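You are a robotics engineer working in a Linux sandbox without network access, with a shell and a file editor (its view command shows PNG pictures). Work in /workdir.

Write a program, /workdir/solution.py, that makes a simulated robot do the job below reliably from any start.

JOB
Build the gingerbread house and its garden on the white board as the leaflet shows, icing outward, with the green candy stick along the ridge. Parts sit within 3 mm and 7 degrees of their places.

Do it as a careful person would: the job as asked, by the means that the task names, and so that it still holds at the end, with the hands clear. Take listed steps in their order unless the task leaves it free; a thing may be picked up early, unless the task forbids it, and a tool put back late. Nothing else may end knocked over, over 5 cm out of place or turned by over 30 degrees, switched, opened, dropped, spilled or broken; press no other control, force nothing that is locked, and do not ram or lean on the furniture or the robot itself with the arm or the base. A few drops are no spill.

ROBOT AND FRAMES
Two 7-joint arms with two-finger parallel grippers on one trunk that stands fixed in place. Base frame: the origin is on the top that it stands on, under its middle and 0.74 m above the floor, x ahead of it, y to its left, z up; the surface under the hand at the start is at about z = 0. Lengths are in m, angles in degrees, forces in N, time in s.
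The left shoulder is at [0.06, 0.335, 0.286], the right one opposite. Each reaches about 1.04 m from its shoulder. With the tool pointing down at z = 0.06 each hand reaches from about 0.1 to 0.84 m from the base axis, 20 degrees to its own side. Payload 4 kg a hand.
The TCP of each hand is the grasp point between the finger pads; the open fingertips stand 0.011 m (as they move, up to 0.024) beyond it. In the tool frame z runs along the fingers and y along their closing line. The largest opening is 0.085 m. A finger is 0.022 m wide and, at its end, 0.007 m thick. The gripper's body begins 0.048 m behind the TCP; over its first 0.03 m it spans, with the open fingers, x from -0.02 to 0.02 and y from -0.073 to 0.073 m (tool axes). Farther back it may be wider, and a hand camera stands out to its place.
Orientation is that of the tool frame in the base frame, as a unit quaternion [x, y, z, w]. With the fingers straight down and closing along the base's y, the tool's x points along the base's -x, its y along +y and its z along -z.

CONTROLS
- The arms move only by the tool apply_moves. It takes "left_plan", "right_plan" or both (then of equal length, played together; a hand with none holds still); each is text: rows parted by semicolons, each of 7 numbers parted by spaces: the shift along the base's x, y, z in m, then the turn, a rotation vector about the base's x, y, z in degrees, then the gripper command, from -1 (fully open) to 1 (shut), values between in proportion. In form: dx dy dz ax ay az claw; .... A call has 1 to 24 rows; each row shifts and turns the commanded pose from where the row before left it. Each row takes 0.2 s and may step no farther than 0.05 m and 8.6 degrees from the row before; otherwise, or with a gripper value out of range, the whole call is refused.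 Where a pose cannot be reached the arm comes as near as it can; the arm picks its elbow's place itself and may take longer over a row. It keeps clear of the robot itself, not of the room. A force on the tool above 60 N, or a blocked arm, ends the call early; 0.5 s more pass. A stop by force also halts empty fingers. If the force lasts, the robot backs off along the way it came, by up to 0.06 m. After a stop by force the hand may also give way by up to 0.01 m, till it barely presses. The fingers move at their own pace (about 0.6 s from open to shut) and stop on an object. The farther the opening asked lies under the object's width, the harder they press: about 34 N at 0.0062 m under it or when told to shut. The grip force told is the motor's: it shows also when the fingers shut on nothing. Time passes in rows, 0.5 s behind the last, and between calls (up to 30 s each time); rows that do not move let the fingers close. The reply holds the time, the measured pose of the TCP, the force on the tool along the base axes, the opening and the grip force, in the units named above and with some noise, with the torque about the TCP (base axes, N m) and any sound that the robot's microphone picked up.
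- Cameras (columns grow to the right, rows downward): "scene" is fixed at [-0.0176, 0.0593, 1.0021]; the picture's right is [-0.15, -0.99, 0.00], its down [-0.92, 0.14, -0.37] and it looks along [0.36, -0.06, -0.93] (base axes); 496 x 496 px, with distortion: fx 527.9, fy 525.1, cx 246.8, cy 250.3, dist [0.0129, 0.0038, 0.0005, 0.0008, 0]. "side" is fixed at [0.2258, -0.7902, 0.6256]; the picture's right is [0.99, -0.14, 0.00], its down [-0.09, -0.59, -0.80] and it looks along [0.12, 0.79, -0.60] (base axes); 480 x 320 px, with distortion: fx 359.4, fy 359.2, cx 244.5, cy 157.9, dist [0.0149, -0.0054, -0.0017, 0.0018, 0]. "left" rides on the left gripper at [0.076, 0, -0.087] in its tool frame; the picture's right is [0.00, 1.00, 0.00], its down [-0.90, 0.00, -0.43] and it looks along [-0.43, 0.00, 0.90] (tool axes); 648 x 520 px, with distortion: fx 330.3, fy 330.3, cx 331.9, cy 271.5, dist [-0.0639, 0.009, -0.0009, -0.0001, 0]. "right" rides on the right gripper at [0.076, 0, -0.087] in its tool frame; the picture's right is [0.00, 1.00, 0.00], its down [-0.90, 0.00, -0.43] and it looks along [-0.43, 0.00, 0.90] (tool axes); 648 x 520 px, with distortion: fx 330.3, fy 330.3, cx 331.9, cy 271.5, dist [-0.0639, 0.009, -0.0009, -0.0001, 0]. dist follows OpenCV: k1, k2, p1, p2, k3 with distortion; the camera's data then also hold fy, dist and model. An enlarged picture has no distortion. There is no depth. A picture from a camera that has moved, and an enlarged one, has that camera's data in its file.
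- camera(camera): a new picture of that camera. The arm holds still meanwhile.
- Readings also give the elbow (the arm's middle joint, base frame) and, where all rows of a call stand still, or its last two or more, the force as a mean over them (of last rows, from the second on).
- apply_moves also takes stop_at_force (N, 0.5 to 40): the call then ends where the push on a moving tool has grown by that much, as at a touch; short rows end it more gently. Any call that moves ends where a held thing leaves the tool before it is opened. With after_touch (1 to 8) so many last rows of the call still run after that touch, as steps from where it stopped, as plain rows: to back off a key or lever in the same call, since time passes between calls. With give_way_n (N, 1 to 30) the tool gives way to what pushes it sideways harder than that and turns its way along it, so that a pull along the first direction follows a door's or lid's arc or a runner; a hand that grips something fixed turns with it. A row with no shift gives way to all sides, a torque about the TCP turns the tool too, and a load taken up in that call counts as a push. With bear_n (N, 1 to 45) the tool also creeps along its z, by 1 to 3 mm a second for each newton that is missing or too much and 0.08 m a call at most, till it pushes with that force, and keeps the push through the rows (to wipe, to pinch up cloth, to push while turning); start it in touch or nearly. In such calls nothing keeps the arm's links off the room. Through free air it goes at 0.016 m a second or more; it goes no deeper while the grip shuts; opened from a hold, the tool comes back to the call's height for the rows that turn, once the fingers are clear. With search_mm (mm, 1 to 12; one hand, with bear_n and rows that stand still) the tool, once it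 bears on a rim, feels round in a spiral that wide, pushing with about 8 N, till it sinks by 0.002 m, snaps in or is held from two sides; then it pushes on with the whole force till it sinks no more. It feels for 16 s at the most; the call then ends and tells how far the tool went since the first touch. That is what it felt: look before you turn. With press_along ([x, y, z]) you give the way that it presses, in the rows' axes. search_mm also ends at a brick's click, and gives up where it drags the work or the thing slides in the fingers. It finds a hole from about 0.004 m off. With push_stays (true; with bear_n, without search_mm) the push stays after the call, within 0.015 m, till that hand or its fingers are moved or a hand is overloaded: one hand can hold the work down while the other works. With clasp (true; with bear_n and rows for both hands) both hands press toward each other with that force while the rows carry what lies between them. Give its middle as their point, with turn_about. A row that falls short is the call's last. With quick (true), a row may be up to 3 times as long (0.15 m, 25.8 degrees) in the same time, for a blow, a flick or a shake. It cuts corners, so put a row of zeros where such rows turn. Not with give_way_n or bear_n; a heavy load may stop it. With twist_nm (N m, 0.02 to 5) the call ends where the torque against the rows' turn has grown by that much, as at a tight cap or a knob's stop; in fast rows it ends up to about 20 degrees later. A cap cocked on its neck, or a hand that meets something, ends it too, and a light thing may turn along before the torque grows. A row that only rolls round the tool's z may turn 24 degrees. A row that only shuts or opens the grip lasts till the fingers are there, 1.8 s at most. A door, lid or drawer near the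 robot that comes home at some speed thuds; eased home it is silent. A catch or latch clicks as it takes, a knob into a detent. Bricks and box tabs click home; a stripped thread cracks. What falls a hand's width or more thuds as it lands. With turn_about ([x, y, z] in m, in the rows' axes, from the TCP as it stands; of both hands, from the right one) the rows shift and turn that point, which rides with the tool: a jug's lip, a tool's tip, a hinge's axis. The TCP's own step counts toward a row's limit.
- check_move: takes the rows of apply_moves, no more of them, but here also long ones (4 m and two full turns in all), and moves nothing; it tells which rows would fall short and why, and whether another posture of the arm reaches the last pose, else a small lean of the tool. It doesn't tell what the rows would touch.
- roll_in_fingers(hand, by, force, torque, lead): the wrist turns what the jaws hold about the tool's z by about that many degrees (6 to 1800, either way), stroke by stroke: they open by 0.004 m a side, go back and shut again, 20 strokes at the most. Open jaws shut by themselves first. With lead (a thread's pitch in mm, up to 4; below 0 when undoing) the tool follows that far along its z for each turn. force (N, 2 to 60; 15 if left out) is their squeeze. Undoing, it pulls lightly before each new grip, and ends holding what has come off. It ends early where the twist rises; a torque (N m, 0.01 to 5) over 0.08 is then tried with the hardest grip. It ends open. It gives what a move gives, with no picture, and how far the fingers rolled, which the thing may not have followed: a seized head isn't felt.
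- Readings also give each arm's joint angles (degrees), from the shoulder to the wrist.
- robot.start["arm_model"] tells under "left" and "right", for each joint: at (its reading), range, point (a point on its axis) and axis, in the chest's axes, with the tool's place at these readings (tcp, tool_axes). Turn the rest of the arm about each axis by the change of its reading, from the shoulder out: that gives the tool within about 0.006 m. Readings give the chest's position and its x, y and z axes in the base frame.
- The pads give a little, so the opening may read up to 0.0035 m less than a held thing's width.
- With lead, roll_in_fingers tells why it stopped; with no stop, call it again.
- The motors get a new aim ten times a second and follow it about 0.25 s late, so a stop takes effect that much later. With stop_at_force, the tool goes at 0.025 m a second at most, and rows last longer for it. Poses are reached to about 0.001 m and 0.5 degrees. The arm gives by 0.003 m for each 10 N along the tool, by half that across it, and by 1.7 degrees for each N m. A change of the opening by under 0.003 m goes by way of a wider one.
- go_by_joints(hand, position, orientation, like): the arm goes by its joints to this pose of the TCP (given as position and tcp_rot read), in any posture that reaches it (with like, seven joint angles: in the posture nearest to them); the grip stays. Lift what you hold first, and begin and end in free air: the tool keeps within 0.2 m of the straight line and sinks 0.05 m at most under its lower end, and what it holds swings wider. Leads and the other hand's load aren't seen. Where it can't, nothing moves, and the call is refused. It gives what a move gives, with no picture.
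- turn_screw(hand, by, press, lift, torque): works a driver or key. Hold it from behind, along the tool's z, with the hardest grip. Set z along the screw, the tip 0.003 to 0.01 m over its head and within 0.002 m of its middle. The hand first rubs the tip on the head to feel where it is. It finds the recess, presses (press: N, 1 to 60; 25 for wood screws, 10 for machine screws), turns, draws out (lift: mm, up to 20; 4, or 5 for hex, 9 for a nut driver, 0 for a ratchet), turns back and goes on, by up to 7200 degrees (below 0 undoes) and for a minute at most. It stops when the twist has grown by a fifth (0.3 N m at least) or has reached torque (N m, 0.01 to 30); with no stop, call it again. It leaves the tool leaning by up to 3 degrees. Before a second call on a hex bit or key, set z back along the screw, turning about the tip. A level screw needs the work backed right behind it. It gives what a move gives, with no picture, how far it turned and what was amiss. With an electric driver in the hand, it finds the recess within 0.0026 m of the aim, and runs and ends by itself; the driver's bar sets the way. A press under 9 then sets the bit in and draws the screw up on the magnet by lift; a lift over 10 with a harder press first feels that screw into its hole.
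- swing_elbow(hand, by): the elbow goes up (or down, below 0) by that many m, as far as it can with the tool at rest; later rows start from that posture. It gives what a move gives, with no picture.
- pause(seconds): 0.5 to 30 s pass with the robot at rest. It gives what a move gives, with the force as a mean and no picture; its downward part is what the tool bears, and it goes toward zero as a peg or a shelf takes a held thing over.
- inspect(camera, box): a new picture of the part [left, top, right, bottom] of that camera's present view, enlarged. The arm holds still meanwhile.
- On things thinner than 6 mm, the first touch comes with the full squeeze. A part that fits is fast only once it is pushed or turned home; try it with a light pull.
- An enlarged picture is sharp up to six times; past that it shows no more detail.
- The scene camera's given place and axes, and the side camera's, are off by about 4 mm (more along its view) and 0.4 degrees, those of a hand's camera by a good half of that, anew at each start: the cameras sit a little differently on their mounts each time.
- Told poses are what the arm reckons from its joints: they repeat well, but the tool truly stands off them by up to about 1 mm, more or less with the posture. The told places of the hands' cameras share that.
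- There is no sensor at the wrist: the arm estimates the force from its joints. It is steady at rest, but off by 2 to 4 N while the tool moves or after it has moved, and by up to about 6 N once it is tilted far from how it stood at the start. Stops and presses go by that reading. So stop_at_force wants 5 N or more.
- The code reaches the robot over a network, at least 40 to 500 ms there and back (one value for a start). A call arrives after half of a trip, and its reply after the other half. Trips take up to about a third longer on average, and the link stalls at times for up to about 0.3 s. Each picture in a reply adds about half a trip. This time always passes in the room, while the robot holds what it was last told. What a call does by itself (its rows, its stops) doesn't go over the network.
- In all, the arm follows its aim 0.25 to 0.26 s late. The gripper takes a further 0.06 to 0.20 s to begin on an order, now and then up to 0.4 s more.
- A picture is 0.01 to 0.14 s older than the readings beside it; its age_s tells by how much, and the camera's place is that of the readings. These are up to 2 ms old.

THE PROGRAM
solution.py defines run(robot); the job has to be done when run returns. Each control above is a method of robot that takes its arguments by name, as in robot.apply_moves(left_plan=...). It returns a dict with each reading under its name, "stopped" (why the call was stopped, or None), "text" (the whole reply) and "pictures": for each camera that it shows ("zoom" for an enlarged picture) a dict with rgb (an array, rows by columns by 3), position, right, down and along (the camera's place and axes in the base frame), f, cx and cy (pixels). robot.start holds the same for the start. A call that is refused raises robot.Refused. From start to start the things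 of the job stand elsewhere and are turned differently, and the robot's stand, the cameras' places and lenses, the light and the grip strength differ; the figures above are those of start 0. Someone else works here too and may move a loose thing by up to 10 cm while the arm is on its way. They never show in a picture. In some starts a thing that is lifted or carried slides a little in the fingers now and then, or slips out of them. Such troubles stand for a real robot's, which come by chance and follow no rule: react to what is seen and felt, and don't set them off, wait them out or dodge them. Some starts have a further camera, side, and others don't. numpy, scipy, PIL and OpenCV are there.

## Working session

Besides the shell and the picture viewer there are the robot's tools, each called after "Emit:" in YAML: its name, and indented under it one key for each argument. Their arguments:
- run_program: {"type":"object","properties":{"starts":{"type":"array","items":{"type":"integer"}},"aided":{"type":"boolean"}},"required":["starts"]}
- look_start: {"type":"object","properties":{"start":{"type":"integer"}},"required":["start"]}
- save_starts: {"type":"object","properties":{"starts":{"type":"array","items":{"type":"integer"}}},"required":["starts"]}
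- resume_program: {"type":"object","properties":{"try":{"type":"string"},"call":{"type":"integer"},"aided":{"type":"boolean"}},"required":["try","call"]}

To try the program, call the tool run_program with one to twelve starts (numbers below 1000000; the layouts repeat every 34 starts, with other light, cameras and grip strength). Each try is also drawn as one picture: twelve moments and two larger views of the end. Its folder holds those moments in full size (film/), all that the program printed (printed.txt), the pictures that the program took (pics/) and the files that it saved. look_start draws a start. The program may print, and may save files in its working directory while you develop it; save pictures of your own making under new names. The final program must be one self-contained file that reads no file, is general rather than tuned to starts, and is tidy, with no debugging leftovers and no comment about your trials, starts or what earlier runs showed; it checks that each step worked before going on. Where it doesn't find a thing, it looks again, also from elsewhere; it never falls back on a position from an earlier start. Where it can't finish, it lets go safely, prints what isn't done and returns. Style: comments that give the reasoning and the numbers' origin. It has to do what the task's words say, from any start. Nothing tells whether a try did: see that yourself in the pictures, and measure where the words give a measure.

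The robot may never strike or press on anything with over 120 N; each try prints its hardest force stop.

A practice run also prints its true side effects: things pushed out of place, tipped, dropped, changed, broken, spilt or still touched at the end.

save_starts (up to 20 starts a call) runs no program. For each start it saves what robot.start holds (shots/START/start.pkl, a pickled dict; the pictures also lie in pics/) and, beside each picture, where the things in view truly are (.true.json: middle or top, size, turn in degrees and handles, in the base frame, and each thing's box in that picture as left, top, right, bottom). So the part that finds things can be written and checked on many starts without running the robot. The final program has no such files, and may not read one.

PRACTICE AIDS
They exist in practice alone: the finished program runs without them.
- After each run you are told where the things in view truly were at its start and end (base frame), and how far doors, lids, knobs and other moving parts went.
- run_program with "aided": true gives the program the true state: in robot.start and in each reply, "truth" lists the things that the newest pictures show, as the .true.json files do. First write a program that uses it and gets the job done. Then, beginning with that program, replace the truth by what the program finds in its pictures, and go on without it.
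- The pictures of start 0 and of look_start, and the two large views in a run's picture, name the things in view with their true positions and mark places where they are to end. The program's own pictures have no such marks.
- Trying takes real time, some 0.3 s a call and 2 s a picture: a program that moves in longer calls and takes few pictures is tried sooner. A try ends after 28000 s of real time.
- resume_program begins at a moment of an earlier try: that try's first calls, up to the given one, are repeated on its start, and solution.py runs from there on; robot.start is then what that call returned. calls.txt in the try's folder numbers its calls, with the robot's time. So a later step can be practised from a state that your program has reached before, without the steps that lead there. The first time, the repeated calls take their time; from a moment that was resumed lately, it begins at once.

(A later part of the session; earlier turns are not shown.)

Emit:
run_program:
  starts: [422,425,427,428,429,434,435,436,438,440,441,467]

```text
start 422: the program ran to its end; ended at 850 s after 479 calls; force stops 0; side effects: none; picture: runs/042_start422/film.png
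truly, at the start (base frame, m): slotted house board middle [0.311, 0.004, 0.01], turned -46.0 degrees; gingerbread side wall middle [0.214, 0.296, 0.047], turned -97.0 degrees; gingerbread door gable middle [0.306, 0.285, 0.064], turned -97.0 degrees; gingerbread roof middle [0.397, 0.274, 0.056], turned -97.0 degrees; gingerbread fence middle [0.247, -0.23, 0.034], turned -91.0 degrees; candy cane middle [0.276, -0.305, 0.044], turned -1.0 degrees; gingerbread side wall middle [0.26, 0.29, 0.047], turned -97.0 degrees; gingerbread window gable middle [0.351, 0.28, 0.064], turned -97.0 degrees; gingerbread roof middle [0.443, 0.269, 0.056], turned -97.0 degrees; gingerbread fence middle [0.293, -0.231, 0.034], turned -91.0 degrees; candy cane middle [0.336, -0.306, 0.044], turned -1.0 degrees; gingerbread door piece middle [0.201, -0.229, 0.04], turned -91.0 degrees; tabbed tree half middle [0.339, -0.231, 0.048], turned -91.0 degrees; pointed tree half middle [0.385, -0.232, 0.051], turned -91.0 degrees; lollipop middle [0.256, -0.387, 0.008], turned 41.0 degrees; candy stick middle [0.384, -0.307, 0.069], turned -1.0 degrees
truly, at the end (base frame, m): slotted house board middle [0.311, 0.004, 0.01], turned -46.0 degrees; gingerbread side wall middle [0.284, 0.069, 0.045], turned -136.0 degrees; gingerbread door gable middle [0.28, 0.008, 0.073], turned -46.0 degrees; gingerbread roof middle [0.288, 0.065, 0.096], turned -136.0 degrees; gingerbread fence middle [0.272, -0.073, 0.032], turned 134.0 degrees; candy cane middle [0.222, 0.013, 0.046], turned 134.0 degrees; gingerbread side wall middle [0.34, 0.011, 0.045], turned 44.0 degrees; gingerbread window gable middle [0.345, 0.07, 0.073], turned 134.0 degrees; gingerbread roof middle [0.336, 0.014, 0.096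], turned 44.0 degrees; gingerbread fence middle [0.197, 0.004, 0.032], turned -47.0 degrees; candy cane middle [0.281, -0.049, 0.046], turned -46.0 degrees; tabbed tree half middle [0.395, -0.033, 0.046], turned -46.0 degrees; pointed tree half middle [0.395, -0.033, 0.06], turned -136.0 degrees; lollipop middle [0.333, -0.106, 0.046], turned -131.0 degrees; candy stick middle [0.312, 0.039, 0.132], turned -46.0 degrees
45 !! left wall: it has slid in the fingers
146 !! door: it has slid in the fingers
196 !! tabbed tree half: it has slid in the fingers
479 the house and its garden are built

start 425: the program ran to its end; ended at 931 s after 428 calls; force stops 0; side effects: none; picture: runs/042_start425/film.png
truly, at the start (base frame, m): slotted house board middle [0.338, -0.105, 0.01], turned -16.0 degrees; gingerbread side wall middle [0.074, 0.181, 0.047], turned -95.0 degrees; gingerbread door gable middle [0.166, 0.173, 0.064], turned -95.0 degrees; gingerbread roof middle [0.257, 0.165, 0.056], turned -95.0 degrees; gingerbread fence middle [0.241, -0.335, 0.034], turned -90.0 degrees; candy cane middle [0.273, -0.41, 0.044], turned 0.0 degrees; gingerbread side wall middle [0.12, 0.177, 0.047], turned -95.0 degrees; gingerbread window gable middle [0.212, 0.169, 0.064], turned -95.0 degrees; gingerbread roof middle [0.303, 0.161, 0.056], turned -95.0 degrees; gingerbread fence middle [0.287, -0.335, 0.034], turned -90.0 degrees; candy cane middle [0.333, -0.41, 0.044], turned 0.0 degrees; gingerbread door piece middle [0.195, -0.335, 0.04], turned -90.0 degrees; tabbed tree half middle [0.333, -0.335, 0.048], turned -90.0 degrees; pointed tree half middle [0.379, -0.335, 0.051], turned -90.0 degrees; lollipop middle [0.206, -0.487,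 0.008], turned 133.0 degrees; candy stick middle [0.38, -0.41, 0.069], turned 0.0 degrees
truly, at the end (base frame, m): slotted house board middle [0.338, -0.105, 0.01], turned -16.0 degrees; gingerbread side wall middle [0.282, -0.063, 0.045], turned -106.0 degrees; gingerbread door gable middle [0.308, -0.116, 0.073], turned -16.0 degrees; gingerbread roof middle [0.257, 0.165, 0.056], turned -95.0 degrees; gingerbread fence middle [0.241, -0.335, 0.034], turned -90.0 degrees; candy cane middle [0.273, -0.41, 0.044], turned 0.0 degrees; gingerbread side wall middle [0.359, -0.084, 0.045], turned 74.0 degrees; gingerbread window gable middle [0.332, -0.03, 0.073], turned 164.0 degrees; gingerbread roof middle [0.303, 0.161, 0.056], turned -95.0 degrees; gingerbread fence middle [0.287, -0.335, 0.034], turned -90.0 degrees; candy cane middle [0.333, -0.41, 0.044], turned 0.0 degrees; gingerbread door piece middle [0.316, 0.428, 0.004], turned -10.0 degrees; tabbed tree half middle [0.333, -0.335, 0.048], turned -90.0 degrees; pointed tree half middle [0.379, -0.335, 0.051], turned -90.0 degrees; lollipop middle [0.206, -0.487, 0.008], turned 133.0 degrees; candy stick middle [0.38, -0.41, 0.069], turned 0.0 degrees
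48 !! left wall: it has slid in the fingers
62 !! left wall: it didn't go in
91 !! right wall: it has slid in the fingers
209 !! door: it has shifted too far in the fingers
215 !! door: no arm can take it to its place
250 !! door: it slipped out of the fingers
279 !! door: the fingers closed to 24.0 mm
287 !! door: it isn't where it was
341 !! door: it has slid in the fingers
373 !! door: it has slid in the fingers
386 !! door: it can't be made out in the fingers
404 !! door: it has slid in the fingers
428 not done: door, tabbed tree half, pointed tree half, left roof, right roof, candy stick, left fence, right fence, left cane, right cane, lollipop

start 427: the program ran to its end; ended at 976 s after 500 calls; force stops 0; side effects: none; picture: runs/042_start427/film.png
truly, at the start (base frame, m): slotted house board middle [0.371, -0.112, 0.01], turned -77.0 degrees; gingerbread side wall middle [0.244, 0.224, 0.047], turned -111.0 degrees; gingerbread door gable middle [0.33, 0.19, 0.064], turned -111.0 degrees; gingerbread roof middle [0.416, 0.156, 0.056], turned -111.0 degrees; gingerbread fence middle [0.241, -0.335, 0.034], turned -90.0 degrees; candy cane middle [0.273, -0.41, 0.044], turned 0.0 degrees; gingerbread side wall middle [0.287, 0.207, 0.047], turned -111.0 degrees; gingerbread window gable middle [0.373, 0.173, 0.064], turned -111.0 degrees; gingerbread roof middle [0.458, 0.139, 0.056], turned -111.0 degrees; gingerbread fence middle [0.287, -0.335, 0.034], turned -90.0 degrees; candy cane middle [0.333, -0.41, 0.044], turned 0.0 degrees; gingerbread door piece middle [0.195, -0.335, 0.04], turned -90.0 degrees; tabbed tree half middle [0.333, -0.335, 0.048], turned -90.0 degrees; pointed tree half middle [0.379, -0.335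, 0.051], turned -90.0 degrees; lollipop middle [0.366, -0.492, 0.008], turned -97.0 degrees; candy stick middle [0.38, -0.41, 0.069], turned 0.0 degrees
truly, at the end (base frame, m): slotted house board middle [0.371, -0.112, 0.01], turned -77.0 degrees; gingerbread door gable middle [0.346, -0.092, 0.073], turned -77.0 degrees; gingerbread roof middle [0.382, -0.048, 0.096], turned -167.0 degrees; gingerbread fence middle [0.273, -0.053, 0.032], turned -77.0 degrees; candy cane middle [0.298, -0.059, 0.046], turned 104.0 degrees; gingerbread side wall middle [0.399, -0.121, 0.045], turned 13.0 degrees; gingerbread window gable middle [0.433, -0.072, 0.073], turned 103.0 degrees; gingerbread roof middle [0.398, -0.116, 0.096], turned 13.0 degrees; gingerbread fence middle [0.297, -0.158, 0.032], turned 103.0 degrees; candy cane middle [0.318, -0.142, 0.046], turned -78.0 degrees; gingerbread door piece middle [0.337, -0.094, 0.038], turned -77.0 degrees; tabbed tree half middle [0.425, -0.187, 0.046], turned -77.0 degrees; pointed tree half middle [0.425, -0.186, 0.06], turned 13.0 degrees; lollipop middle [0.334, -0.218, 0.046], turned -117.0 degrees; candy stick middle [0.391, -0.082, 0.132], turned -77.0 degrees
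42 !! left wall: it has slid in the fingers
56 !! left wall: it didn't go in
154 !! door: the left arm fell short
166 !! door: the left arm fell short
500 the house and its garden are built

start 428: the program ran to its end; ended at 964 s after 551 calls; force stops 0; side effects: none; picture: runs/042_start428/film.png
truly, at the start (base frame, m): slotted house board middle [0.418, 0.033, 0.01], turned 179.0 degrees; gingerbread side wall middle [0.27, 0.236, 0.047], turned -86.0 degrees; gingerbread door gable middle [0.361, 0.243, 0.064], turned -86.0 degrees; gingerbread roof middle [0.453, 0.25, 0.056], turned -86.0 degrees; gingerbread fence middle [0.23, -0.229, 0.034], turned -88.0 degrees; candy cane middle [0.264, -0.303, 0.044], turned 2.0 degrees; gingerbread side wall middle [0.316, 0.24, 0.047], turned -86.0 degrees; gingerbread window gable middle [0.407, 0.247, 0.064], turned -86.0 degrees; gingerbread roof middle [0.499, 0.254, 0.056], turned -86.0 degrees; gingerbread fence middle [0.276, -0.228, 0.034], turned -88.0 degrees; candy cane middle [0.324, -0.301, 0.044], turned 2.0 degrees; gingerbread door piece middle [0.184, -0.231, 0.04], turned -88.0 degrees; tabbed tree half middle [0.322, -0.226, 0.048], turned -88.0 degrees; pointed tree half middle [0.368, -0.225, 0.051], turned -88.0 degrees; lollipop middle [0.202, -0.095, 0.008], turned -137.0 degrees; candy stick middle [0.371, -0.3, 0.069], turned 2.0 degrees
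truly, at the end (base frame, m): slotted house board middle [0.418, 0.033, 0.01], turned 179.0 degrees; gingerbread side wall middle [0.403, 0.009, 0.045], turned -91.0 degrees; gingerbread door gable middle [0.444, 0.053, 0.073], turned 179.0 degrees; gingerbread roof middle [0.478, 0.008, 0.096], turned 88.0 degrees; gingerbread fence middle [0.499, 0.113, 0.032], turned 179.0 degrees; candy cane middle [0.487, 0.09, 0.046], turned 0.0 degrees; gingerbread side wall middle [0.483, 0.007, 0.045], turned 88.0 degrees; gingerbread window gable middle [0.442, -0.037, 0.073], turned -1.0 degrees; gingerbread roof middle [0.408, 0.009, 0.096], turned -92.0 degrees; gingerbread fence middle [0.391, 0.116, 0.032], turned -1.0 degrees; candy cane middle [0.402, 0.092, 0.046], turned 178.0 degrees; gingerbread door piece middle [0.444, 0.062, 0.038], turned 179.0 degrees; tabbed tree half middle [0.332, 0.001, 0.046], turned -1.0 degrees; pointed tree half middle [0.331, 0.001, 0.06], turned -91.0 degrees; lollipop middle [0.326, 0.095, 0.046], turned -44.0 degrees; candy stick middle [0.443, 0.009, 0.132], turned 179.0 degrees
247 !! left roof: the fingers closed to 6.8 mm
271 !! left roof: the fingers closed to 6.5 mm
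298 !! left roof: it has slid in the fingers
551 the house and its garden are built

start 429: the program ran to its end; ended at 1155 s after 539 calls; force stops 0; side effects: none; picture: runs/042_start429/film.png
truly, at the start (base frame, m): slotted house board middle [0.348, -0.052, 0.01], turned 179.0 degrees; gingerbread side wall middle [0.15, 0.158, 0.047], turned -77.0 degrees; gingerbread door gable middle [0.24, 0.179, 0.064], turned -77.0 degrees; gingerbread roof middle [0.329, 0.201, 0.056], turned -77.0 degrees; gingerbread fence middle [0.243, -0.293, 0.034], turned -67.0 degrees; candy cane middle [0.301, -0.35, 0.044], turned 23.0 degrees; gingerbread side wall middle [0.195, 0.169, 0.047], turned -77.0 degrees; gingerbread window gable middle [0.285, 0.19, 0.064], turned -77.0 degrees; gingerbread roof middle [0.374, 0.211, 0.056], turned -77.0 degrees; gingerbread fence middle [0.285, -0.275, 0.034], turned -67.0 degrees; candy cane middle [0.356, -0.327, 0.044], turned 23.0 degrees; gingerbread door piece middle [0.2, -0.311, 0.04], turned -67.0 degrees; tabbed tree half middle [0.327, -0.257, 0.048], turned -67.0 degrees; pointed tree half middle [0.37, -0.24, 0.051], turned -67.0 degrees; lollipop middle [0.122, -0.1, 0.008], turned -15.0 degrees; candy stick middle [0.4, -0.308, 0.069], turned 23.0 degrees
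truly, at the end (base frame, m): slotted house board middle [0.348, -0.052, 0.01], turned 179.0 degrees; gingerbread side wall middle [0.333, -0.077, 0.045], turned -91.0 degrees; gingerbread door gable middle [0.374, -0.032, 0.073], turned 179.0 degrees; gingerbread roof middle [0.338, -0.076, 0.096], turned -91.0 degrees; gingerbread fence middle [0.321, 0.03, 0.032], turned -1.0 degrees; candy cane middle [0.418, 0.005, 0.046], turned 0.0 degrees; gingerbread side wall middle [0.413, -0.078, 0.045], turned 89.0 degrees; gingerbread window gable middle [0.372, -0.122, 0.073], turned -1.0 degrees; gingerbread roof middle [0.408, -0.078, 0.096], turned 89.0 degrees; gingerbread fence middle [0.429, 0.028, 0.032], turned 179.0 degrees; candy cane middle [0.332, 0.007, 0.046], turned 178.0 degrees; gingerbread door piece middle [0.374, -0.023, 0.038], turned 179.0 degrees; tabbed tree half middle [0.263, -0.086, 0.046], turned -1.0 degrees; pointed tree half middle [0.263, -0.086, 0.06], turned -91.0 degrees; lollipop middle [0.254, 0.01, 0.046], turned -22.0 degrees; candy stick middle [0.373, -0.078, 0.132], turned 179.0 degrees
131 !! door: it has slid in the fingers
271 !! left roof: it has slid in the fingers
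539 the house and its garden are built

start 434: the program ran to its end; ended at 1050 s after 521 calls; force stops 0; side effects: none; picture: runs/042_start434/film.png
truly, at the start (base frame, m): slotted house board middle [0.339, -0.044, 0.01], turned -95.0 degrees; gingerbread side wall middle [0.187, 0.29, 0.047], turned -114.0 degrees; gingerbread door gable middle [0.27, 0.252, 0.064], turned -114.0 degrees; gingerbread roof middle [0.354, 0.214, 0.056], turned -114.0 degrees; gingerbread fence middle [0.25, -0.257, 0.034], turned -101.0 degrees; candy cane middle [0.266, -0.336, 0.044], turned -11.0 degrees; gingerbread side wall middle [0.229, 0.271, 0.047], turned -114.0 degrees; gingerbread window gable middle [0.312, 0.233, 0.064], turned -114.0 degrees; gingerbread roof middle [0.396, 0.195, 0.056], turned -114.0 degrees; gingerbread fence middle [0.295, -0.266, 0.034], turned -101.0 degrees; candy cane middle [0.325, -0.348, 0.044], turned -11.0 degrees; gingerbread door piece middle [0.205, -0.247, 0.04], turned -101.0 degrees; tabbed tree half middle [0.34, -0.275, 0.048], turned -101.0 degrees; pointed tree half middle [0.385, -0.284, 0.051], turned -101.0 degrees; lollipop middle [0.397, -0.352, 0.062], turned 118.0 degrees; candy stick middle [0.371, -0.358, 0.069], turned -11.0 degrees
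truly, at the end (base frame, m): slotted house board middle [0.339, -0.044, 0.01], turned -95.0 degrees; gingerbread side wall middle [0.37, 0.018, 0.045], turned 175.0 degrees; gingerbread door gable middle [0.322, -0.018, 0.073], turned -95.0 degrees; gingerbread roof middle [0.363, -0.056, 0.096], turned -5.0 degrees; gingerbread fence middle [0.264, 0.041, 0.032], turned -95.0 degrees; candy cane middle [0.286, 0.028, 0.046], turned 87.0 degrees; gingerbread side wall middle [0.363, -0.061, 0.045], turned -5.0 degrees; gingerbread window gable middle [0.411, -0.025, 0.073], turned 85.0 degrees; gingerbread roof middle [0.369, 0.013, 0.096], turned 175.0 degrees; gingerbread fence middle [0.255, -0.066, 0.032], turned 86.0 degrees; candy cane middle [0.279, -0.058, 0.046], turned -96.0 degrees; gingerbread door piece middle [0.311, -0.017, 0.038], turned -95.0 degrees; tabbed tree half middle [0.367, -0.132, 0.046], turned -94.0 degrees; pointed tree half middle [0.367, -0.132, 0.06], turned 175.0 degrees; lollipop middle [0.27, -0.134, 0.046], turned 157.0 degrees; candy stick middle [0.366, -0.022, 0.132], turned 85.0 degrees
521 the house and its garden are built

start 435: the program ran to its end; ended at 768 s after 439 calls; force stops 0; side effects: none; picture: runs/042_start435/film.png
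truly, at the start (base frame, m): slotted house board middle [0.33, 0.0, 0.01], turned -90.0 degrees; gingerbread side wall middle [0.255, 0.294, 0.047], turned -96.0 degrees; gingerbread door gable middle [0.346, 0.285, 0.064], turned -96.0 degrees; gingerbread roof middle [0.438, 0.275, 0.056], turned -96.0 degrees; gingerbread fence middle [0.226, -0.276, 0.034], turned -68.0 degrees; candy cane middle [0.284, -0.334, 0.044], turned 23.0 degrees; gingerbread side wall middle [0.3, 0.29, 0.047], turned -96.0 degrees; gingerbread window gable middle [0.392, 0.28, 0.064], turned -96.0 degrees; gingerbread roof middle [0.483, 0.271, 0.056], turned -96.0 degrees; gingerbread fence middle [0.269, -0.259, 0.034], turned -68.0 degrees; candy cane middle [0.339, -0.311, 0.044], turned 22.0 degrees; gingerbread door piece middle [0.184, -0.294, 0.04], turned -68.0 degrees; tabbed tree half middle [0.311, -0.241, 0.048], turned -68.0 degrees; pointed tree half middle [0.354, -0.224, 0.051], turned -68.0 degrees; lollipop middle [0.141, -0.037, 0.008], turned -163.0 degrees; candy stick middle [0.384, -0.292, 0.069], turned 22.0 degrees
truly, at the end (base frame, m): slotted house board middle [0.33, 0.0, 0.01], turned -90.0 degrees; gingerbread side wall middle [0.355, 0.065, 0.045], turned 180.0 degrees; gingerbread door gable middle [0.31, 0.025, 0.073], turned -90.0 degrees; gingerbread roof middle [0.354, 0.059, 0.096], turned 180.0 degrees; gingerbread fence middle [0.248, 0.079, 0.032], turned -90.0 degrees; candy cane middle [0.271, 0.068, 0.046], turned 91.0 degrees; gingerbread side wall middle [0.355, -0.015, 0.045], turned 0.0 degrees; gingerbread window gable middle [0.4, 0.024, 0.073], turned 90.0 degrees; gingerbread roof middle [0.355, -0.01, 0.096], turned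 0.0 degrees; gingerbread fence middle [0.248, -0.029, 0.032], turned 90.0 degrees; candy cane middle [0.272, -0.018, 0.046], turned -91.0 degrees; gingerbread door piece middle [0.301, 0.025, 0.038], turned -90.0 degrees; tabbed tree half middle [0.365, -0.085, 0.046], turned -90.0 degrees; pointed tree half middle [0.365, -0.085, 0.06], turned 0.0 degrees; lollipop middle [0.27, -0.095, 0.046], turned -163.0 degrees; candy stick middle [0.355, 0.025, 0.132], turned 90.0 degrees
439 the house and its garden are built

start 436: the program ran to its end; ended at 1032 s after 531 calls; force stops 0; side effects: none; picture: runs/042_start436/film.png
truly, at the start (base frame, m): slotted house board middle [0.293, -0.102, 0.01], turned -93.0 degrees; gingerbread side wall middle [0.143, 0.171, 0.047], turned -84.0 degrees; gingerbread door gable middle [0.234, 0.18, 0.064], turned -84.0 degrees; gingerbread roof middle [0.326, 0.19, 0.056], turned -84.0 degrees; gingerbread fence middle [0.231, -0.386, 0.034], turned -84.0 degrees; candy cane middle [0.27, -0.457, 0.044], turned 6.0 degrees; gingerbread side wall middle [0.189, 0.176, 0.047], turned -84.0 degrees; gingerbread window gable middle [0.28, 0.185, 0.064], turned -84.0 degrees; gingerbread roof middle [0.372, 0.194, 0.056], turned -84.0 degrees; gingerbread fence middle [0.277, -0.381, 0.034], turned -84.0 degrees; candy cane middle [0.33, -0.451, 0.044], turned 6.0 degrees; gingerbread door piece middle [0.186, -0.391, 0.04], turned -84.0 degrees; tabbed tree half middle [0.323, -0.376, 0.048], turned -84.0 degrees; pointed tree half middle [0.368, -0.371, 0.051], turned -84.0 degrees; lollipop middle [0.475, -0.451, 0.008], turned -37.0 degrees; candy stick middle [0.378, -0.446, 0.069], turned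 6.0 degrees
truly, at the end (base frame, m): slotted house board middle [0.293, -0.102, 0.01], turned -93.0 degrees; gingerbread side wall middle [0.322, -0.039, 0.045], turned 177.0 degrees; gingerbread door gable middle [0.274, -0.077, 0.073], turned -93.0 degrees; gingerbread roof middle [0.318, -0.114, 0.096], turned -3.0 degrees; gingerbread fence middle [0.21, -0.127, 0.032], turned 87.0 degrees; candy cane middle [0.239, -0.031, 0.046], turned 87.0 degrees; gingerbread side wall middle [0.317, -0.118, 0.045], turned -3.0 degrees; gingerbread window gable middle [0.364, -0.081, 0.073], turned 87.0 degrees; gingerbread roof middle [0.321, -0.044, 0.096], turned 177.0 degrees; gingerbread fence middle [0.215, -0.019, 0.032], turned 87.0 degrees; candy cane middle [0.234, -0.115, 0.046], turned -93.0 degrees; gingerbread door piece middle [0.265, -0.077, 0.038], turned -93.0 degrees; tabbed tree half middle [0.323, -0.189, 0.046], turned -93.0 degrees; pointed tree half middle [0.324, -0.189, 0.06], turned -3.0 degrees; lollipop middle [0.227, -0.195, 0.045], turned -180.0 degrees; candy stick middle [0.32, -0.079, 0.132], turned 87.0 degrees
45 !! left wall: it has slid in the fingers
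59 !! left wall: it didn't go in
215 !! tabbed tree half: the fingers closed to 7.2 mm
531 the house and its garden are built

start 438: the program ran to its end; ended at 834 s after 419 calls; force stops 0; side effects: none; picture: runs/042_start438/film.png
truly, at the start (base frame, m): slotted house board middle [0.246, -0.001, 0.01], turned -16.0 degrees; gingerbread side wall middle [0.225, 0.307, 0.047], turned -107.0 degrees; gingerbread door gable middle [0.313, 0.28, 0.064], turned -107.0 degrees; gingerbread roof middle [0.401, 0.252, 0.056], turned -107.0 degrees; gingerbread fence middle [0.245, -0.211, 0.034], turned -94.0 degrees; candy cane middle [0.271, -0.288, 0.044], turned -4.0 degrees; gingerbread side wall middle [0.269, 0.293, 0.047], turned -107.0 degrees; gingerbread window gable middle [0.357, 0.266, 0.064], turned -107.0 degrees; gingerbread roof middle [0.445, 0.238, 0.056], turned -107.0 degrees; gingerbread fence middle [0.291, -0.215, 0.034], turned -94.0 degrees; candy cane middle [0.331, -0.293, 0.044], turned -4.0 degrees; gingerbread door piece middle [0.199, -0.208, 0.04], turned -94.0 degrees; tabbed tree half middle [0.337, -0.218, 0.048], turned -94.0 degrees; pointed tree half middle [0.383, -0.221, 0.051], turned -94.0 degrees; lollipop middle [0.408, -0.379, 0.008], turned 51.0 degrees; candy stick middle [0.378, -0.296, 0.069], turned -4.0 degrees
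truly, at the end (base frame, m): slotted house board middle [0.246, -0.001, 0.01], turned -16.0 degrees; gingerbread side wall middle [0.191, 0.042, 0.045], turned -107.0 degrees; gingerbread door gable middle [0.216, -0.012, 0.073], turned -16.0 degrees; gingerbread roof middle [0.263, 0.021, 0.096], turned 73.0 degrees; gingerbread fence middle [0.148, -0.057, 0.032], turned -16.0 degrees; candy cane middle [0.247, -0.061, 0.046], turned -16.0 degrees; gingerbread side wall middle [0.268, 0.019, 0.045], turned 73.0 degrees; gingerbread window gable middle [0.242, 0.074, 0.073], turned 163.0 degrees; gingerbread roof middle [0.196, 0.041, 0.096], turned -107.0 degrees; gingerbread fence middle [0.251, -0.088, 0.032], turned 164.0 degrees; candy cane middle [0.164, -0.038, 0.046], turned 168.0 degrees; gingerbread door piece middle [0.214, -0.021, 0.038], turned -17.0 degrees; tabbed tree half middle [0.337, 0.01, 0.046], turned -16.0 degrees; pointed tree half middle [0.338, 0.009, 0.06], turned -106.0 degrees; lollipop middle [0.323, -0.085, 0.046], turned -159.0 degrees; candy stick middle [0.229, 0.032, 0.132], turned -16.0 degrees
419 the house and its garden are built

start 440: the program ran to its end; ended at 729 s after 411 calls; force stops 0; side effects: none; picture: runs/042_start440/film.png
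truly, at the start (base frame, m): slotted house board middle [0.4, 0.14, 0.01], turned -12.0 degrees; gingerbread side wall middle [0.154, 0.392, 0.047], turned -92.0 degrees; gingerbread door gable middle [0.246, 0.389, 0.064], turned -92.0 degrees; gingerbread roof middle [0.338, 0.386, 0.056], turned -92.0 degrees; gingerbread fence middle [0.154, -0.131, 0.034], turned -88.0 degrees; candy cane middle [0.187, -0.205, 0.044], turned 2.0 degrees; gingerbread side wall middle [0.2, 0.39, 0.047], turned -92.0 degrees; gingerbread window gable middle [0.292, 0.387, 0.064], turned -92.0 degrees; gingerbread roof middle [0.384, 0.384, 0.056], turned -92.0 degrees; gingerbread fence middle [0.2, -0.13, 0.034], turned -88.0 degrees; candy cane middle [0.247, -0.203, 0.044], turned 2.0 degrees; gingerbread door piece middle [0.108, -0.132, 0.04], turned -88.0 degrees; tabbed tree half middle [0.246, -0.128, 0.048], turned -88.0 degrees; pointed tree half middle [0.292, -0.127, 0.051], turned -88.0 degrees; lollipop middle [0.155, 0.091, 0.008], turned -86.0 degrees; candy stick middle [0.295, -0.202, 0.069], turned 2.0 degrees
truly, at the end (base frame, m): slotted house board middle [0.4, 0.14, 0.01], turned -12.0 degrees; gingerbread side wall middle [0.42, 0.162, 0.045], turned 79.0 degrees; gingerbread door gable middle [0.371, 0.126, 0.073], turned -12.0 degrees; gingerbread roof middle [0.414, 0.164, 0.096], turned 78.0 degrees; gingerbread fence middle [0.306, 0.075, 0.032], turned -12.0 degrees; candy cane middle [0.321, 0.097, 0.046], turned 169.0 degrees; gingerbread side wall middle [0.341, 0.178, 0.045], turned -101.0 degrees; gingerbread window gable middle [0.389, 0.215, 0.073], turned 168.0 degrees; gingerbread roof middle [0.346, 0.178, 0.096], turned -102.0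 degrees; gingerbread fence middle [0.411, 0.055, 0.032], turned 168.0 degrees; candy cane middle [0.405, 0.08, 0.046], turned -12.0 degrees; gingerbread door piece middle [0.37, 0.117, 0.038], turned -12.0 degrees; tabbed tree half middle [0.49, 0.158, 0.046], turned -12.0 degrees; pointed tree half middle [0.491, 0.158, 0.06], turned -101.0 degrees; lollipop middle [0.481, 0.063, 0.046], turned -171.0 degrees; candy stick middle [0.38, 0.17, 0.132], turned -11.0 degrees
46 !! left wall: it has slid in the fingers
411 the house and its garden are built

start 441: the program ran to its end; ended at 815 s after 426 calls; force stops 0; side effects: none; picture: runs/042_start441/film.png
truly, at the start (base frame, m): slotted house board middle [0.29, -0.003, 0.01], turned 177.0 degrees; gingerbread side wall middle [0.197, 0.239, 0.047], turned -95.0 degrees; gingerbread door gable middle [0.288, 0.231, 0.064], turned -95.0 degrees; gingerbread roof middle [0.38, 0.223, 0.056], turned -95.0 degrees; gingerbread fence middle [0.265, -0.181, 0.034], turned -92.0 degrees; candy cane middle [0.294, -0.257, 0.044], turned -2.0 degrees; gingerbread side wall middle [0.242, 0.235, 0.047], turned -95.0 degrees; gingerbread window gable middle [0.334, 0.227, 0.064], turned -95.0 degrees; gingerbread roof middle [0.426, 0.219, 0.056], turned -95.0 degrees; gingerbread fence middle [0.311, -0.183, 0.034], turned -92.0 degrees; candy cane middle [0.354, -0.259, 0.044], turned -2.0 degrees; gingerbread door piece middle [0.219, -0.18, 0.04], turned -92.0 degrees; tabbed tree half middle [0.357, -0.184, 0.048], turned -92.0 degrees; pointed tree half middle [0.403, -0.186, 0.051], turned -92.0 degrees; lollipop middle [0.03, -0.119, 0.008], turned -79.0 degrees; candy stick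 middle [0.402, -0.261, 0.069], turned -2.0 degrees
truly, at the end (base frame, m): slotted house board middle [0.29, -0.003, 0.01], turned 177.0 degrees; gingerbread side wall middle [0.274, -0.027, 0.045], turned -92.0 degrees; gingerbread door gable middle [0.316, 0.016, 0.073], turned 178.0 degrees; gingerbread roof middle [0.348, -0.031, 0.096], turned 88.0 degrees; gingerbread fence middle [0.264, 0.08, 0.032], turned -2.0 degrees; candy cane middle [0.36, 0.053, 0.046], turned -1.0 degrees; gingerbread side wall middle [0.353, -0.031, 0.045], turned 88.0 degrees; gingerbread window gable middle [0.312, -0.074, 0.073], turned -3.0 degrees; gingerbread roof middle [0.279, -0.027, 0.096], turned -92.0 degrees; gingerbread fence middle [0.372, 0.076, 0.032], turned -3.0 degrees; candy cane middle [0.274, 0.056, 0.046], turned 177.0 degrees; gingerbread door piece middle [0.315, 0.026, 0.038], turned 177.0 degrees; tabbed tree half middle [0.203, -0.034, 0.046], turned 177.0 degrees; pointed tree half middle [0.203, -0.034, 0.06], turned -93.0 degrees; lollipop middle [0.195, 0.061, 0.046], turned -46.0 degrees; candy stick middle [0.314, -0.031, 0.132], turned -2.0 degrees
301 !! right fence: it has slid in the fingers
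309 !! right fence: it has slid in the fingers
426 the house and its garden are built

start 467: the program ran to its end; ended at 965 s after 467 calls; force stops 0; side effects: none; picture: runs/042_start467/film.png
truly, at the start (base frame, m): slotted house board middle [0.211, -0.037, 0.01], turned 1.0 degrees; gingerbread side wall middle [0.183, 0.23, 0.047], turned -98.0 degrees; gingerbread door gable middle [0.274, 0.217, 0.064], turned -98.0 degrees; gingerbread roof middle [0.365, 0.204, 0.056], turned -98.0 degrees; gingerbread fence middle [0.208, -0.327, 0.034], turned -72.0 degrees; candy cane middle [0.262, -0.388, 0.044], turned 18.0 degrees; gingerbread side wall middle [0.229, 0.223, 0.047], turned -98.0 degrees; gingerbread window gable middle [0.32, 0.211, 0.064], turned -98.0 degrees; gingerbread roof middle [0.411, 0.198, 0.056], turned -98.0 degrees; gingerbread fence middle [0.252, -0.312, 0.034], turned -72.0 degrees; candy cane middle [0.319, -0.369, 0.044], turned 18.0 degrees; gingerbread door piece middle [0.165, -0.341, 0.04], turned -72.0 degrees; tabbed tree half middle [0.296, -0.298, 0.048], turned -72.0 degrees; pointed tree half middle [0.339, -0.283, 0.051], turned -72.0 degrees; lollipop middle [0.411, -0.108, 0.008], turned 82.0 degrees; candy stick middle [0.364, -0.354, 0.069], turned 18.0 degrees
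truly, at the end (base frame, m): slotted house board middle [0.211, -0.037, 0.01], turned 1.0 degrees; gingerbread side wall middle [0.145, -0.014, 0.045], turned -88.0 degrees; gingerbread door gable middle [0.186, -0.058, 0.073], turned 1.0 degrees; gingerbread roof middle [0.15, -0.013, 0.096], turned -88.0 degrees; gingerbread fence middle [0.133, -0.121, 0.032], turned 1.0 degrees; candy cane middle [0.144, -0.097, 0.046], turned -178.0 degrees; gingerbread side wall middle [0.225, -0.012, 0.045], turned 92.0 degrees; gingerbread window gable middle [0.183, 0.032, 0.073], turned -179.0 degrees; gingerbread roof middle [0.22, -0.013, 0.096], turned 92.0 degrees; gingerbread fence middle [0.241, -0.119, 0.032], turned -179.0 degrees; candy cane middle [0.229, -0.095, 0.046], turned 0.0 degrees; gingerbread door piece middle [0.187, -0.067, 0.038], turned 1.0 degrees; tabbed tree half middle [0.295, 0.0, 0.046], turned 1.0 degrees; pointed tree half middle [0.296, -0.001, 0.06], turned -89.0 degrees; lollipop middle [0.308, -0.095, 0.045], turned -174.0 degrees; candy stick middle [0.185, -0.014, 0.132], turned -178.0 degrees
467 the house and its garden are built
```

```bash
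cd /workdir; awk '$1>=165' runs/042_start425/out.txt | grep -v "refit \(board\|small\|large\)\|over \|tries" | cut -c1-190
```

```text
 166   307 f79   line [0 0 0] [-0.  -0.  -0.1]
 168   310 f79  in -0.7 [ 0.3  0.2  0.7 -0.2 -0.1  0.1]
 168   310 f80  held 1.0 112 0.8 0.2 False
 171   313 f82   refit door 1.0 192 [ 0.2  0.  -0.   0.2  0.  -0. ]
 171   313 f82  verify 1 [ 0.2 -0.1  0.   0.2  0.  -0. ]
 171   313 f82  verify 1 [ 0.2 -0.1  0.   0.2  0.  -0. ]
 171   313 f82 plan door 2.2 [('leave', 'left', 'door')] 32 [ 0.    0.26 -0.97] [ 0. -6.  7.]
 175   320 f85   refit door 1.0 305 [-0.3 -0.2 -0.   0.8 -0.  -0. ]
 177   325 f85  at [-0.8 -0.1 -0.  -0.1  0.1  0.1]
 179   328 f85  grip 32.0 30.4 31.2 0.9
 181   331 f85  grip 32.0 30.1 30.4 1.6
 183   333 f86   refit door 1.0 316 [-0.5 -0.4  1.9  1.2  4.4  0.1]
 186   336 f89  slide 1.0 228 [ 0.2 -0.8 -0.  -2.6 -0.6 -0.1]
 189   341 f89   line [0 0 0] [ 0. -0. -0.]
 191   343 f91  slide 0.99 267 [ 0.3 -0.9  6.  -3.  -0.3 -0. ]
 193   345 f92  slide 1.0 236 [ 0.2 -0.7 -0.1 -2.1 -0.1  0. ]
 196   349 f92   line [0.  0.9 0. ] [-0.1  0.1 -0.1]
 198   351 f93  slide 0.97 247 [ 0.2 -0.4 -0.4 -1.3 -0.2  0.2]
 200   353 f93  in 11.2 [ -0.6  -0.3 -11.2   0.1   0.    0. ]
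 200   353 f94  slide 0.98 245 [ 0.2 -0.4 -0.3 -1.1 -0.2  0.1]
 202   355 f95  slide 1.0 239 [ 0.2 -0.3 -0.3 -1.  -0.2  0. ]
 205   359 f95   line [ 0.  -0.9  0. ] [ 0.1 -0.3 -0.7]
 207   360 f97  slide 1.0 256 [ 0.1 -0.9  6.5 -3.   0.1 -0.1]
 209   363 f98  slide 1.0 234 [ 0.3 -0.6  0.1 -1.9 -0.2 -0.1]
 209   363 f98 !! door: it has shifted too far in the fingers
 215   377 f98 !! door: no arm can take it to its place
 226   402 f99   refit door 0.31 726 [-0.   0.8  0.6  2.2  2.5  2.5]
 226   402 f100   refit door 0.31 769 [ -2.    1.4 -10.4   0.9  -8.4  -7.9]
 226   402 f101   refit door 0.21 658 [  3.    2.9 -10.6  12.1  13.6   5.7]
 229   408 f102   refit door 0.25 1151 [-1.1  1.8 -0.3 -2.7  1.9 -4. ]
 229   408 f103   refit door 0.26 1162 [ -0.8   1.2 -10.1   2.9   2.7   2. ]
 229   408 f104   refit door 0.14 1168 [ 1.   0.5  5.3 11.7 -0.6 -0. ]
 229   408 f104 putting the door down: it isn't where it was let go
 235   416 f104  strays [((0.4), array([286., 393.,  15.])), (2.5, array([310., 400.,  30.]))]
 241   430 f190  made out door 0.87 [311. 399.   1.] [-0.01  1.    0.  ]
 241   430 f190 plan door 24.3 [('leave', 'left', 'the table'), ('take', 'right', 'the table'), ('leave', 'right', 'a slot of the board'), ('take', 'left', 'a slot of the board'), ('leave', 
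 245   463 f191   refit door 0.96 158 [-2.2  2.5  0.1  0.2 -1.  -0.1]
 247   468 f191  at [-0.1  0.6 -0.3 -0.1  0.3 -0.1]
 248   469 f191  grip 30.4 29.4 30.4 2.5
 250   471 f192   refit door 0.26 120 [-0.5 -0.2 -5.1  6.9 -3.9  3. ]
 250   471 f192 !! door: it slipped out of the fingers
 256   477 f192  strays [((0.4), array([293., 393.,  15.])), (2.5, array([292., 399.,  30.]))]
 264   499 f298  made out door 0.88 [318. 402.   4.] [-0.03  1.   -0.04]
 264   499 f298 plan door 24.0 [('leave', 'left', 'the table'), ('take', 'right', 'the table'), ('leave', 'right', 'a slot of the board'), ('take', 'left', 'a slot of the board'), ('leave', 
 268   531 f299   refit door 1.0 167 [-2.2 -0.5  0.1  0.1 -1.  -0.7]
 270   536 f299  at [ 0.9 -0.4  0.7  0.1 -0.   0. ]
 271   537 f299  grip 30.4 29.4 29.5 0.0
 273   539 f299  grip 30.4 28.5 28.3 0.5
 275   542 f299  grip 30.4 27.3 24.8 0.0
 277   544 f299  grip 30.4 23.8 24.0 0.1
 279   547 f299 !! door: the fingers closed to 24.0 mm
 284   554 f299 plan door 24.3 [('leave', 'left', 'the table'), ('take', 'right', 'the table'), ('leave', 'right', 'a slot of the board'), ('take', 'left', 'a slot of the board'), ('leave', 
 287   568 f300   refit door 0.0 145 [0. 0. 0. 0. 0. 0.]
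 287   568 f300 !! door: it isn't where it was
 293   575 f300  strays [((0.6), array([307., 332.,  15.])), (2.5, array([298., 399.,  30.]))]
 300   595 f382  made out door 0.9 [331. 334.   4.] [ 0.03  1.   -0.05]
 300   595 f382 plan door 23.9 [('leave', 'left', 'the table'), ('take', 'right', 'the table'), ('leave', 'right', 'a slot of the board'), ('take', 'left', 'a slot of the board'), ('leave', 
 303   626 f383   refit door 0.98 175 [-1.7  1.5  0.1 -0.1 -1.1  1.1]
 305   631 f383  at [ 0.1  0.4 -0.7 -0.  -0.1 -0. ]
 306   632 f383  grip 30.4 29.4 30.4 2.4
 311   638 f384   fingers [  0.97 174.95]
 311   638 f385   refit door 0.97 226 [ 0.1 -0.1 -0.4 -1.5  0.1  0. ]
 311   638 f386   refit door 0.98 220 [ 0.2 -0.2 -0.4 -0.9  0.2  0.2]
 311   638 f387   refit door 0.99 226 [-0.  -0.   0.   0.   0.   0.4]
 311   638 f388   refit door 1.0 226 [-0.1 -0.1  0.1 -0.3 -0.1  0.1]
 311   638 f389   refit door 1.0 226 [-0.  -0.   0.1  0.  -0.   0.2]
 311   638 f389  measured [ 0.2 -0.4 -0.1 -1.2  0.2  0.9]
 311   638 f389 plan door 16.5 [('leave', 'left', 'the table'), ('take', 'left', 'the table'), ('leave', 'left', 'a slot of the board'), ('take', 'left', 'a slot of the board'), ('leave', 'l
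 323   668 f390   refit door 0.83 453 [ 0.1  0.9  1.2 -1.3  1.9  0.3]
 323   668 f391   refit door 0.82 458 [ 0.   1.  -8.7 -0.9  1.9  0.3]
 323   668 f392   refit door 0.5 364 [ -1.1   0.9 -10.5   0.9  22.    0. ]
 323   668 f392  verify 2 [ 0.   1.   0.6 -1.3  1.9  0.3]
 323   668 f392 plan door 11.2 [('leave', 'left', 'a slot of the board'), ('take', 'left', 'a slot of the board'), ('leave', 'left', 'door')] 32 [ 0.   -0.87 -0.5 ] [-0.  2. 12.]
 327   682 f393   refit door 1.0 171 [-1.2  0.6 -0.5  0.  -0.7  0.2]
 329   687 f393  at [ 0.1  0.8 -0.5 -0.1  0.1  0.2]
 330   688 f393  grip 30.4 29.4 30.4 2.6
 336   696 f394   fingers [  0.86 132.22]
 336   696 f395   refit door 0.99 218 [ 2.6  0.4  3.  -0.2  2.3 -2.2]
 336   696 f396   refit door 0.98 217 [ 2.6 -0.1  3.   0.9  2.  -1.1]
 336   696 f397   refit door 0.98 215 [ 0.   0.   0.  -0.   0.  -0.1]
 336   696 f398   refit door 0.95 219 [-0.   0.5  0.1 -1.1  0.3 -1.1]
 336   696 f399   refit door 0.93 218 [ 0.   0.1 -0.  -0.1  0.1 -0.2]
 336   696 f399  measured [ 2.2 -0.1  2.4 -0.3  2.4 -2.4]
 336   696 f399 plan door 7.3 [('leave', 'left', 'a slot of the board'), ('take', 'left', 'a slot of the board'), ('leave', 'left', 'door')] 30.4 [ 0.01 -0.84 -0.53] [ 0.  5. 11.]
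 341   718 f406  slide 0.77 123 [ 0.1 -1.2  2.  -3.7  0.2  0.1]
 341   718 f406 !! door: it has slid in the fingers
 346   731 f407   fingers [  0.93 196.87]
 346   731 f408   refit door 0.98 236 [ 0.8 -0.6  2.3  0.6  2.5  2.8]
 346   731 f409   refit door 0.98 241 [ 0.8 -0.8  2.4  0.7  2.4  2.8]
 346   731 f410   refit door 0.99 243 [-0.  -0.6  0.1  0.7  0.1  0.7]
 346   731 f411   refit door 0.99 237 [-0.1 -0.1  0.  -0.1  0.1  0.2]
 346   731 f412   refit door 0.98 248 [-0.1 -0.4  0.1  0.5  0.1  0.5]
 346   731 f412  measured [0.3 0.  1.7 1.  2.6 3.3]
 346   731 f412 plan door 6.8 [('leave', 'left', 'a slot of the board'), ('take', 'left', 'a slot of the board'), ('leave', 'left', 'door')] 30.4 [-0.01 -0.82 -0.57] [-0.  7. 12.]
 349   739 f414  slide 1.0 131 [ 0.1 -0.1 -0.3 -0.2  0.  -0. ]
 354   745 f414   line [0 0 0] [ 0.3 -0.7 -1.1]
 356   747 f415  slide 0.98 103 [ 0.1 -0.3  0.3 -1.  -0.1  0. ]
 358   748 f415  in -0.2 [-0.2  0.2  0.3  0.3  0.1 -0.2]
 358   748 f416  slide 0.98 97 [ 0.1  0.5 -1.3  1.7  0.1  0.1]
 361   752 f418   refit door 1.0 129 [ 0.4  0.8 -0.1 -1.3  0.  -0. ]
 361   752 f418  verify 1 [ 0.4  1.2  0.  -1.3  0.  -0. ]
 361   752 f418  verify 1 [ 0.4  1.2  0.  -1.3  0.  -0. ]
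 361   752 f418 plan door 3.1 [('leave', 'left', 'door')] 32 [ 0.    0.5  -0.87] [ 0. -5. 10.]
 366   762 f421   refit door 0.43 328 [-0.1 -0.7 -0.1  2.6 -0.  -0. ]
 368   767 f421  at [-0.4  0.8  0.1 -0.  -0.6 -0.3]
 369   769 f421  grip 30.4 29.4 30.4 3.0
 373   774 f428  slide 0.43 208 [-0.2  0.2 15.4  0.5 -0.1 -0.3]
 373   774 f428 !! door: it has slid in the fingers
 377   781 f429   fingers [  0.99 117.89]
 377   781 f430   refit door 0.52 513 [ 0.1 -0.4 -0.1  1.2  3.2 -0.7]
 377   781 f431   refit door 0.52 505 [ 0.2 -0.5 -0.2  1.2  3.3 -0.2]
 377   781 f432   refit door 0.54 518 [ 0.  -0.1 -0.  -0.   0.   0.1]
 377   781 f433   refit door 0.53 520 [-0.1  0.   0.1 -0.1 -0.  -0.5]
 377   781 f434   refit door 0.52 518 [-0.1 -0.   0.1  0.   0.1 -0. ]
 382   791 f435   fingers [  1.   143.91]
 382   791 f436   refit door 0.6 490 [-0.4 -0.3  0.4  1.   1.9  1. ]
 382   791 f437   refit door 0.59 491 [-0.4 -0.4  0.2  1.1  1.8  1.5]
 382   791 f438   refit door 0.6 513 [-0.  -0.1 -0.1 -0.   0.   0.2]
 382   791 f439   refit door 0.6 502 [-0.1 -0.1 -0.1  0.3  0.1  0.4]
 382   791 f440   refit door 0.6 487 [-0.2 -0.2  0.2  0.5  0.1  0.6]
 386   796 f441   fingers [  0.93 134.19]
 386   796 f442   refit door 0.71 545 [ 0.1 -0.1  0.2 -0.1  2.6 -1.6]
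 386   796 f443   refit door 0.68 543 [ 0.1  0.  -0.  -0.3  2.5 -1.6]
 386   796 f444   refit door 0.69 546 [ 0.  -0.   0.  -0.   0.  -0.1]
 386   796 f445   refit door 0.73 546 [ 0.1 -0.2  0.2  0.2  0.1 -0.1]
 386   796 f446   refit door 0.73 537 [ 0.  -0.1  0.1  0.   0.1 -0. ]
 386   796 f446 !! door: it can't be made out in the fingers
 389   805 f446 plan door 1.0 [('leave', 'left', 'door')] 30.4 [-0.    0.5  -0.87] [-0. -5.  9.]
 393   823 f453  slide 0.66 212 [ 0.3 -1.8  2.6 -5.9 -0.3  0.2]
 398   830 f453   line [0 0 0] [ 0.6  0.6 -0.4]
 400   832 f458  slide 0.61 214 [ 0.3 -0.4  6.3 -1.4 -0.3  0.2]
 402   834 f458  in 0.2 [-0.1 -0.2 -0.2  0.  -0.2 -0.1]
 402   834 f463  slide 0.5 139 [ 0.2  0.4 10.2  1.3 -0.3  0. ]
 404   837 f468  slide 0.53 217 [ 0.2 -0.5 11.  -1.7 -0.2  0.1]
 404   837 f468 !! door: it has slid in the fingers
 404   837 f468 putting the door down: no free way for the right arm
 404   837 f468 putting the door down: no free way for the right arm
 404   837 f468 putting the door down: no free way for the right arm
 404   837 f468 putting the door down: no free way for the right arm
 404   837 f468 putting the door down: no free way for the right arm
 404   837 f468 putting the door down: no free way for the right arm
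 404   837 f468 putting the door down: no free way for the right arm
 404   837 f468 putting the door down: no free way for the right arm
 419   902 f469   refit door 0.17 656 [-0.8  1.4  2.5 -0.1 -7.2  1. ]
 419   902 f470   refit door 0.17 679 [-0.8  1.2 -7.3 -0.2 -7.5  0.3]
 419   902 f471   refit door 0.28 577 [-9.3 -6.4 -3.5 -5.1 -1.3  0. ]
 426   925 f472   refit door 0.13 1092 [-1.   1.6  2.4  0.3 -6.3  0.7]
 426   925 f473   refit door 0.13 1102 [-4.  -6.4 -0.5  3.7 -9.6 -0.5]
 426   925 f474   refit door 0.18 966 [-9.6 -6.7 -3.  -8.2 -1.2 -1.3]
 426   925 f474 putting the door down: it isn't where it was let go
 428   930 f474 not done: door, tabbed tree half, pointed tree half, left roof, right roof, candy stick, left fence, right fence, left cane, right cane, lollipop
 428   930 f474 real 1955 cpu 229
```

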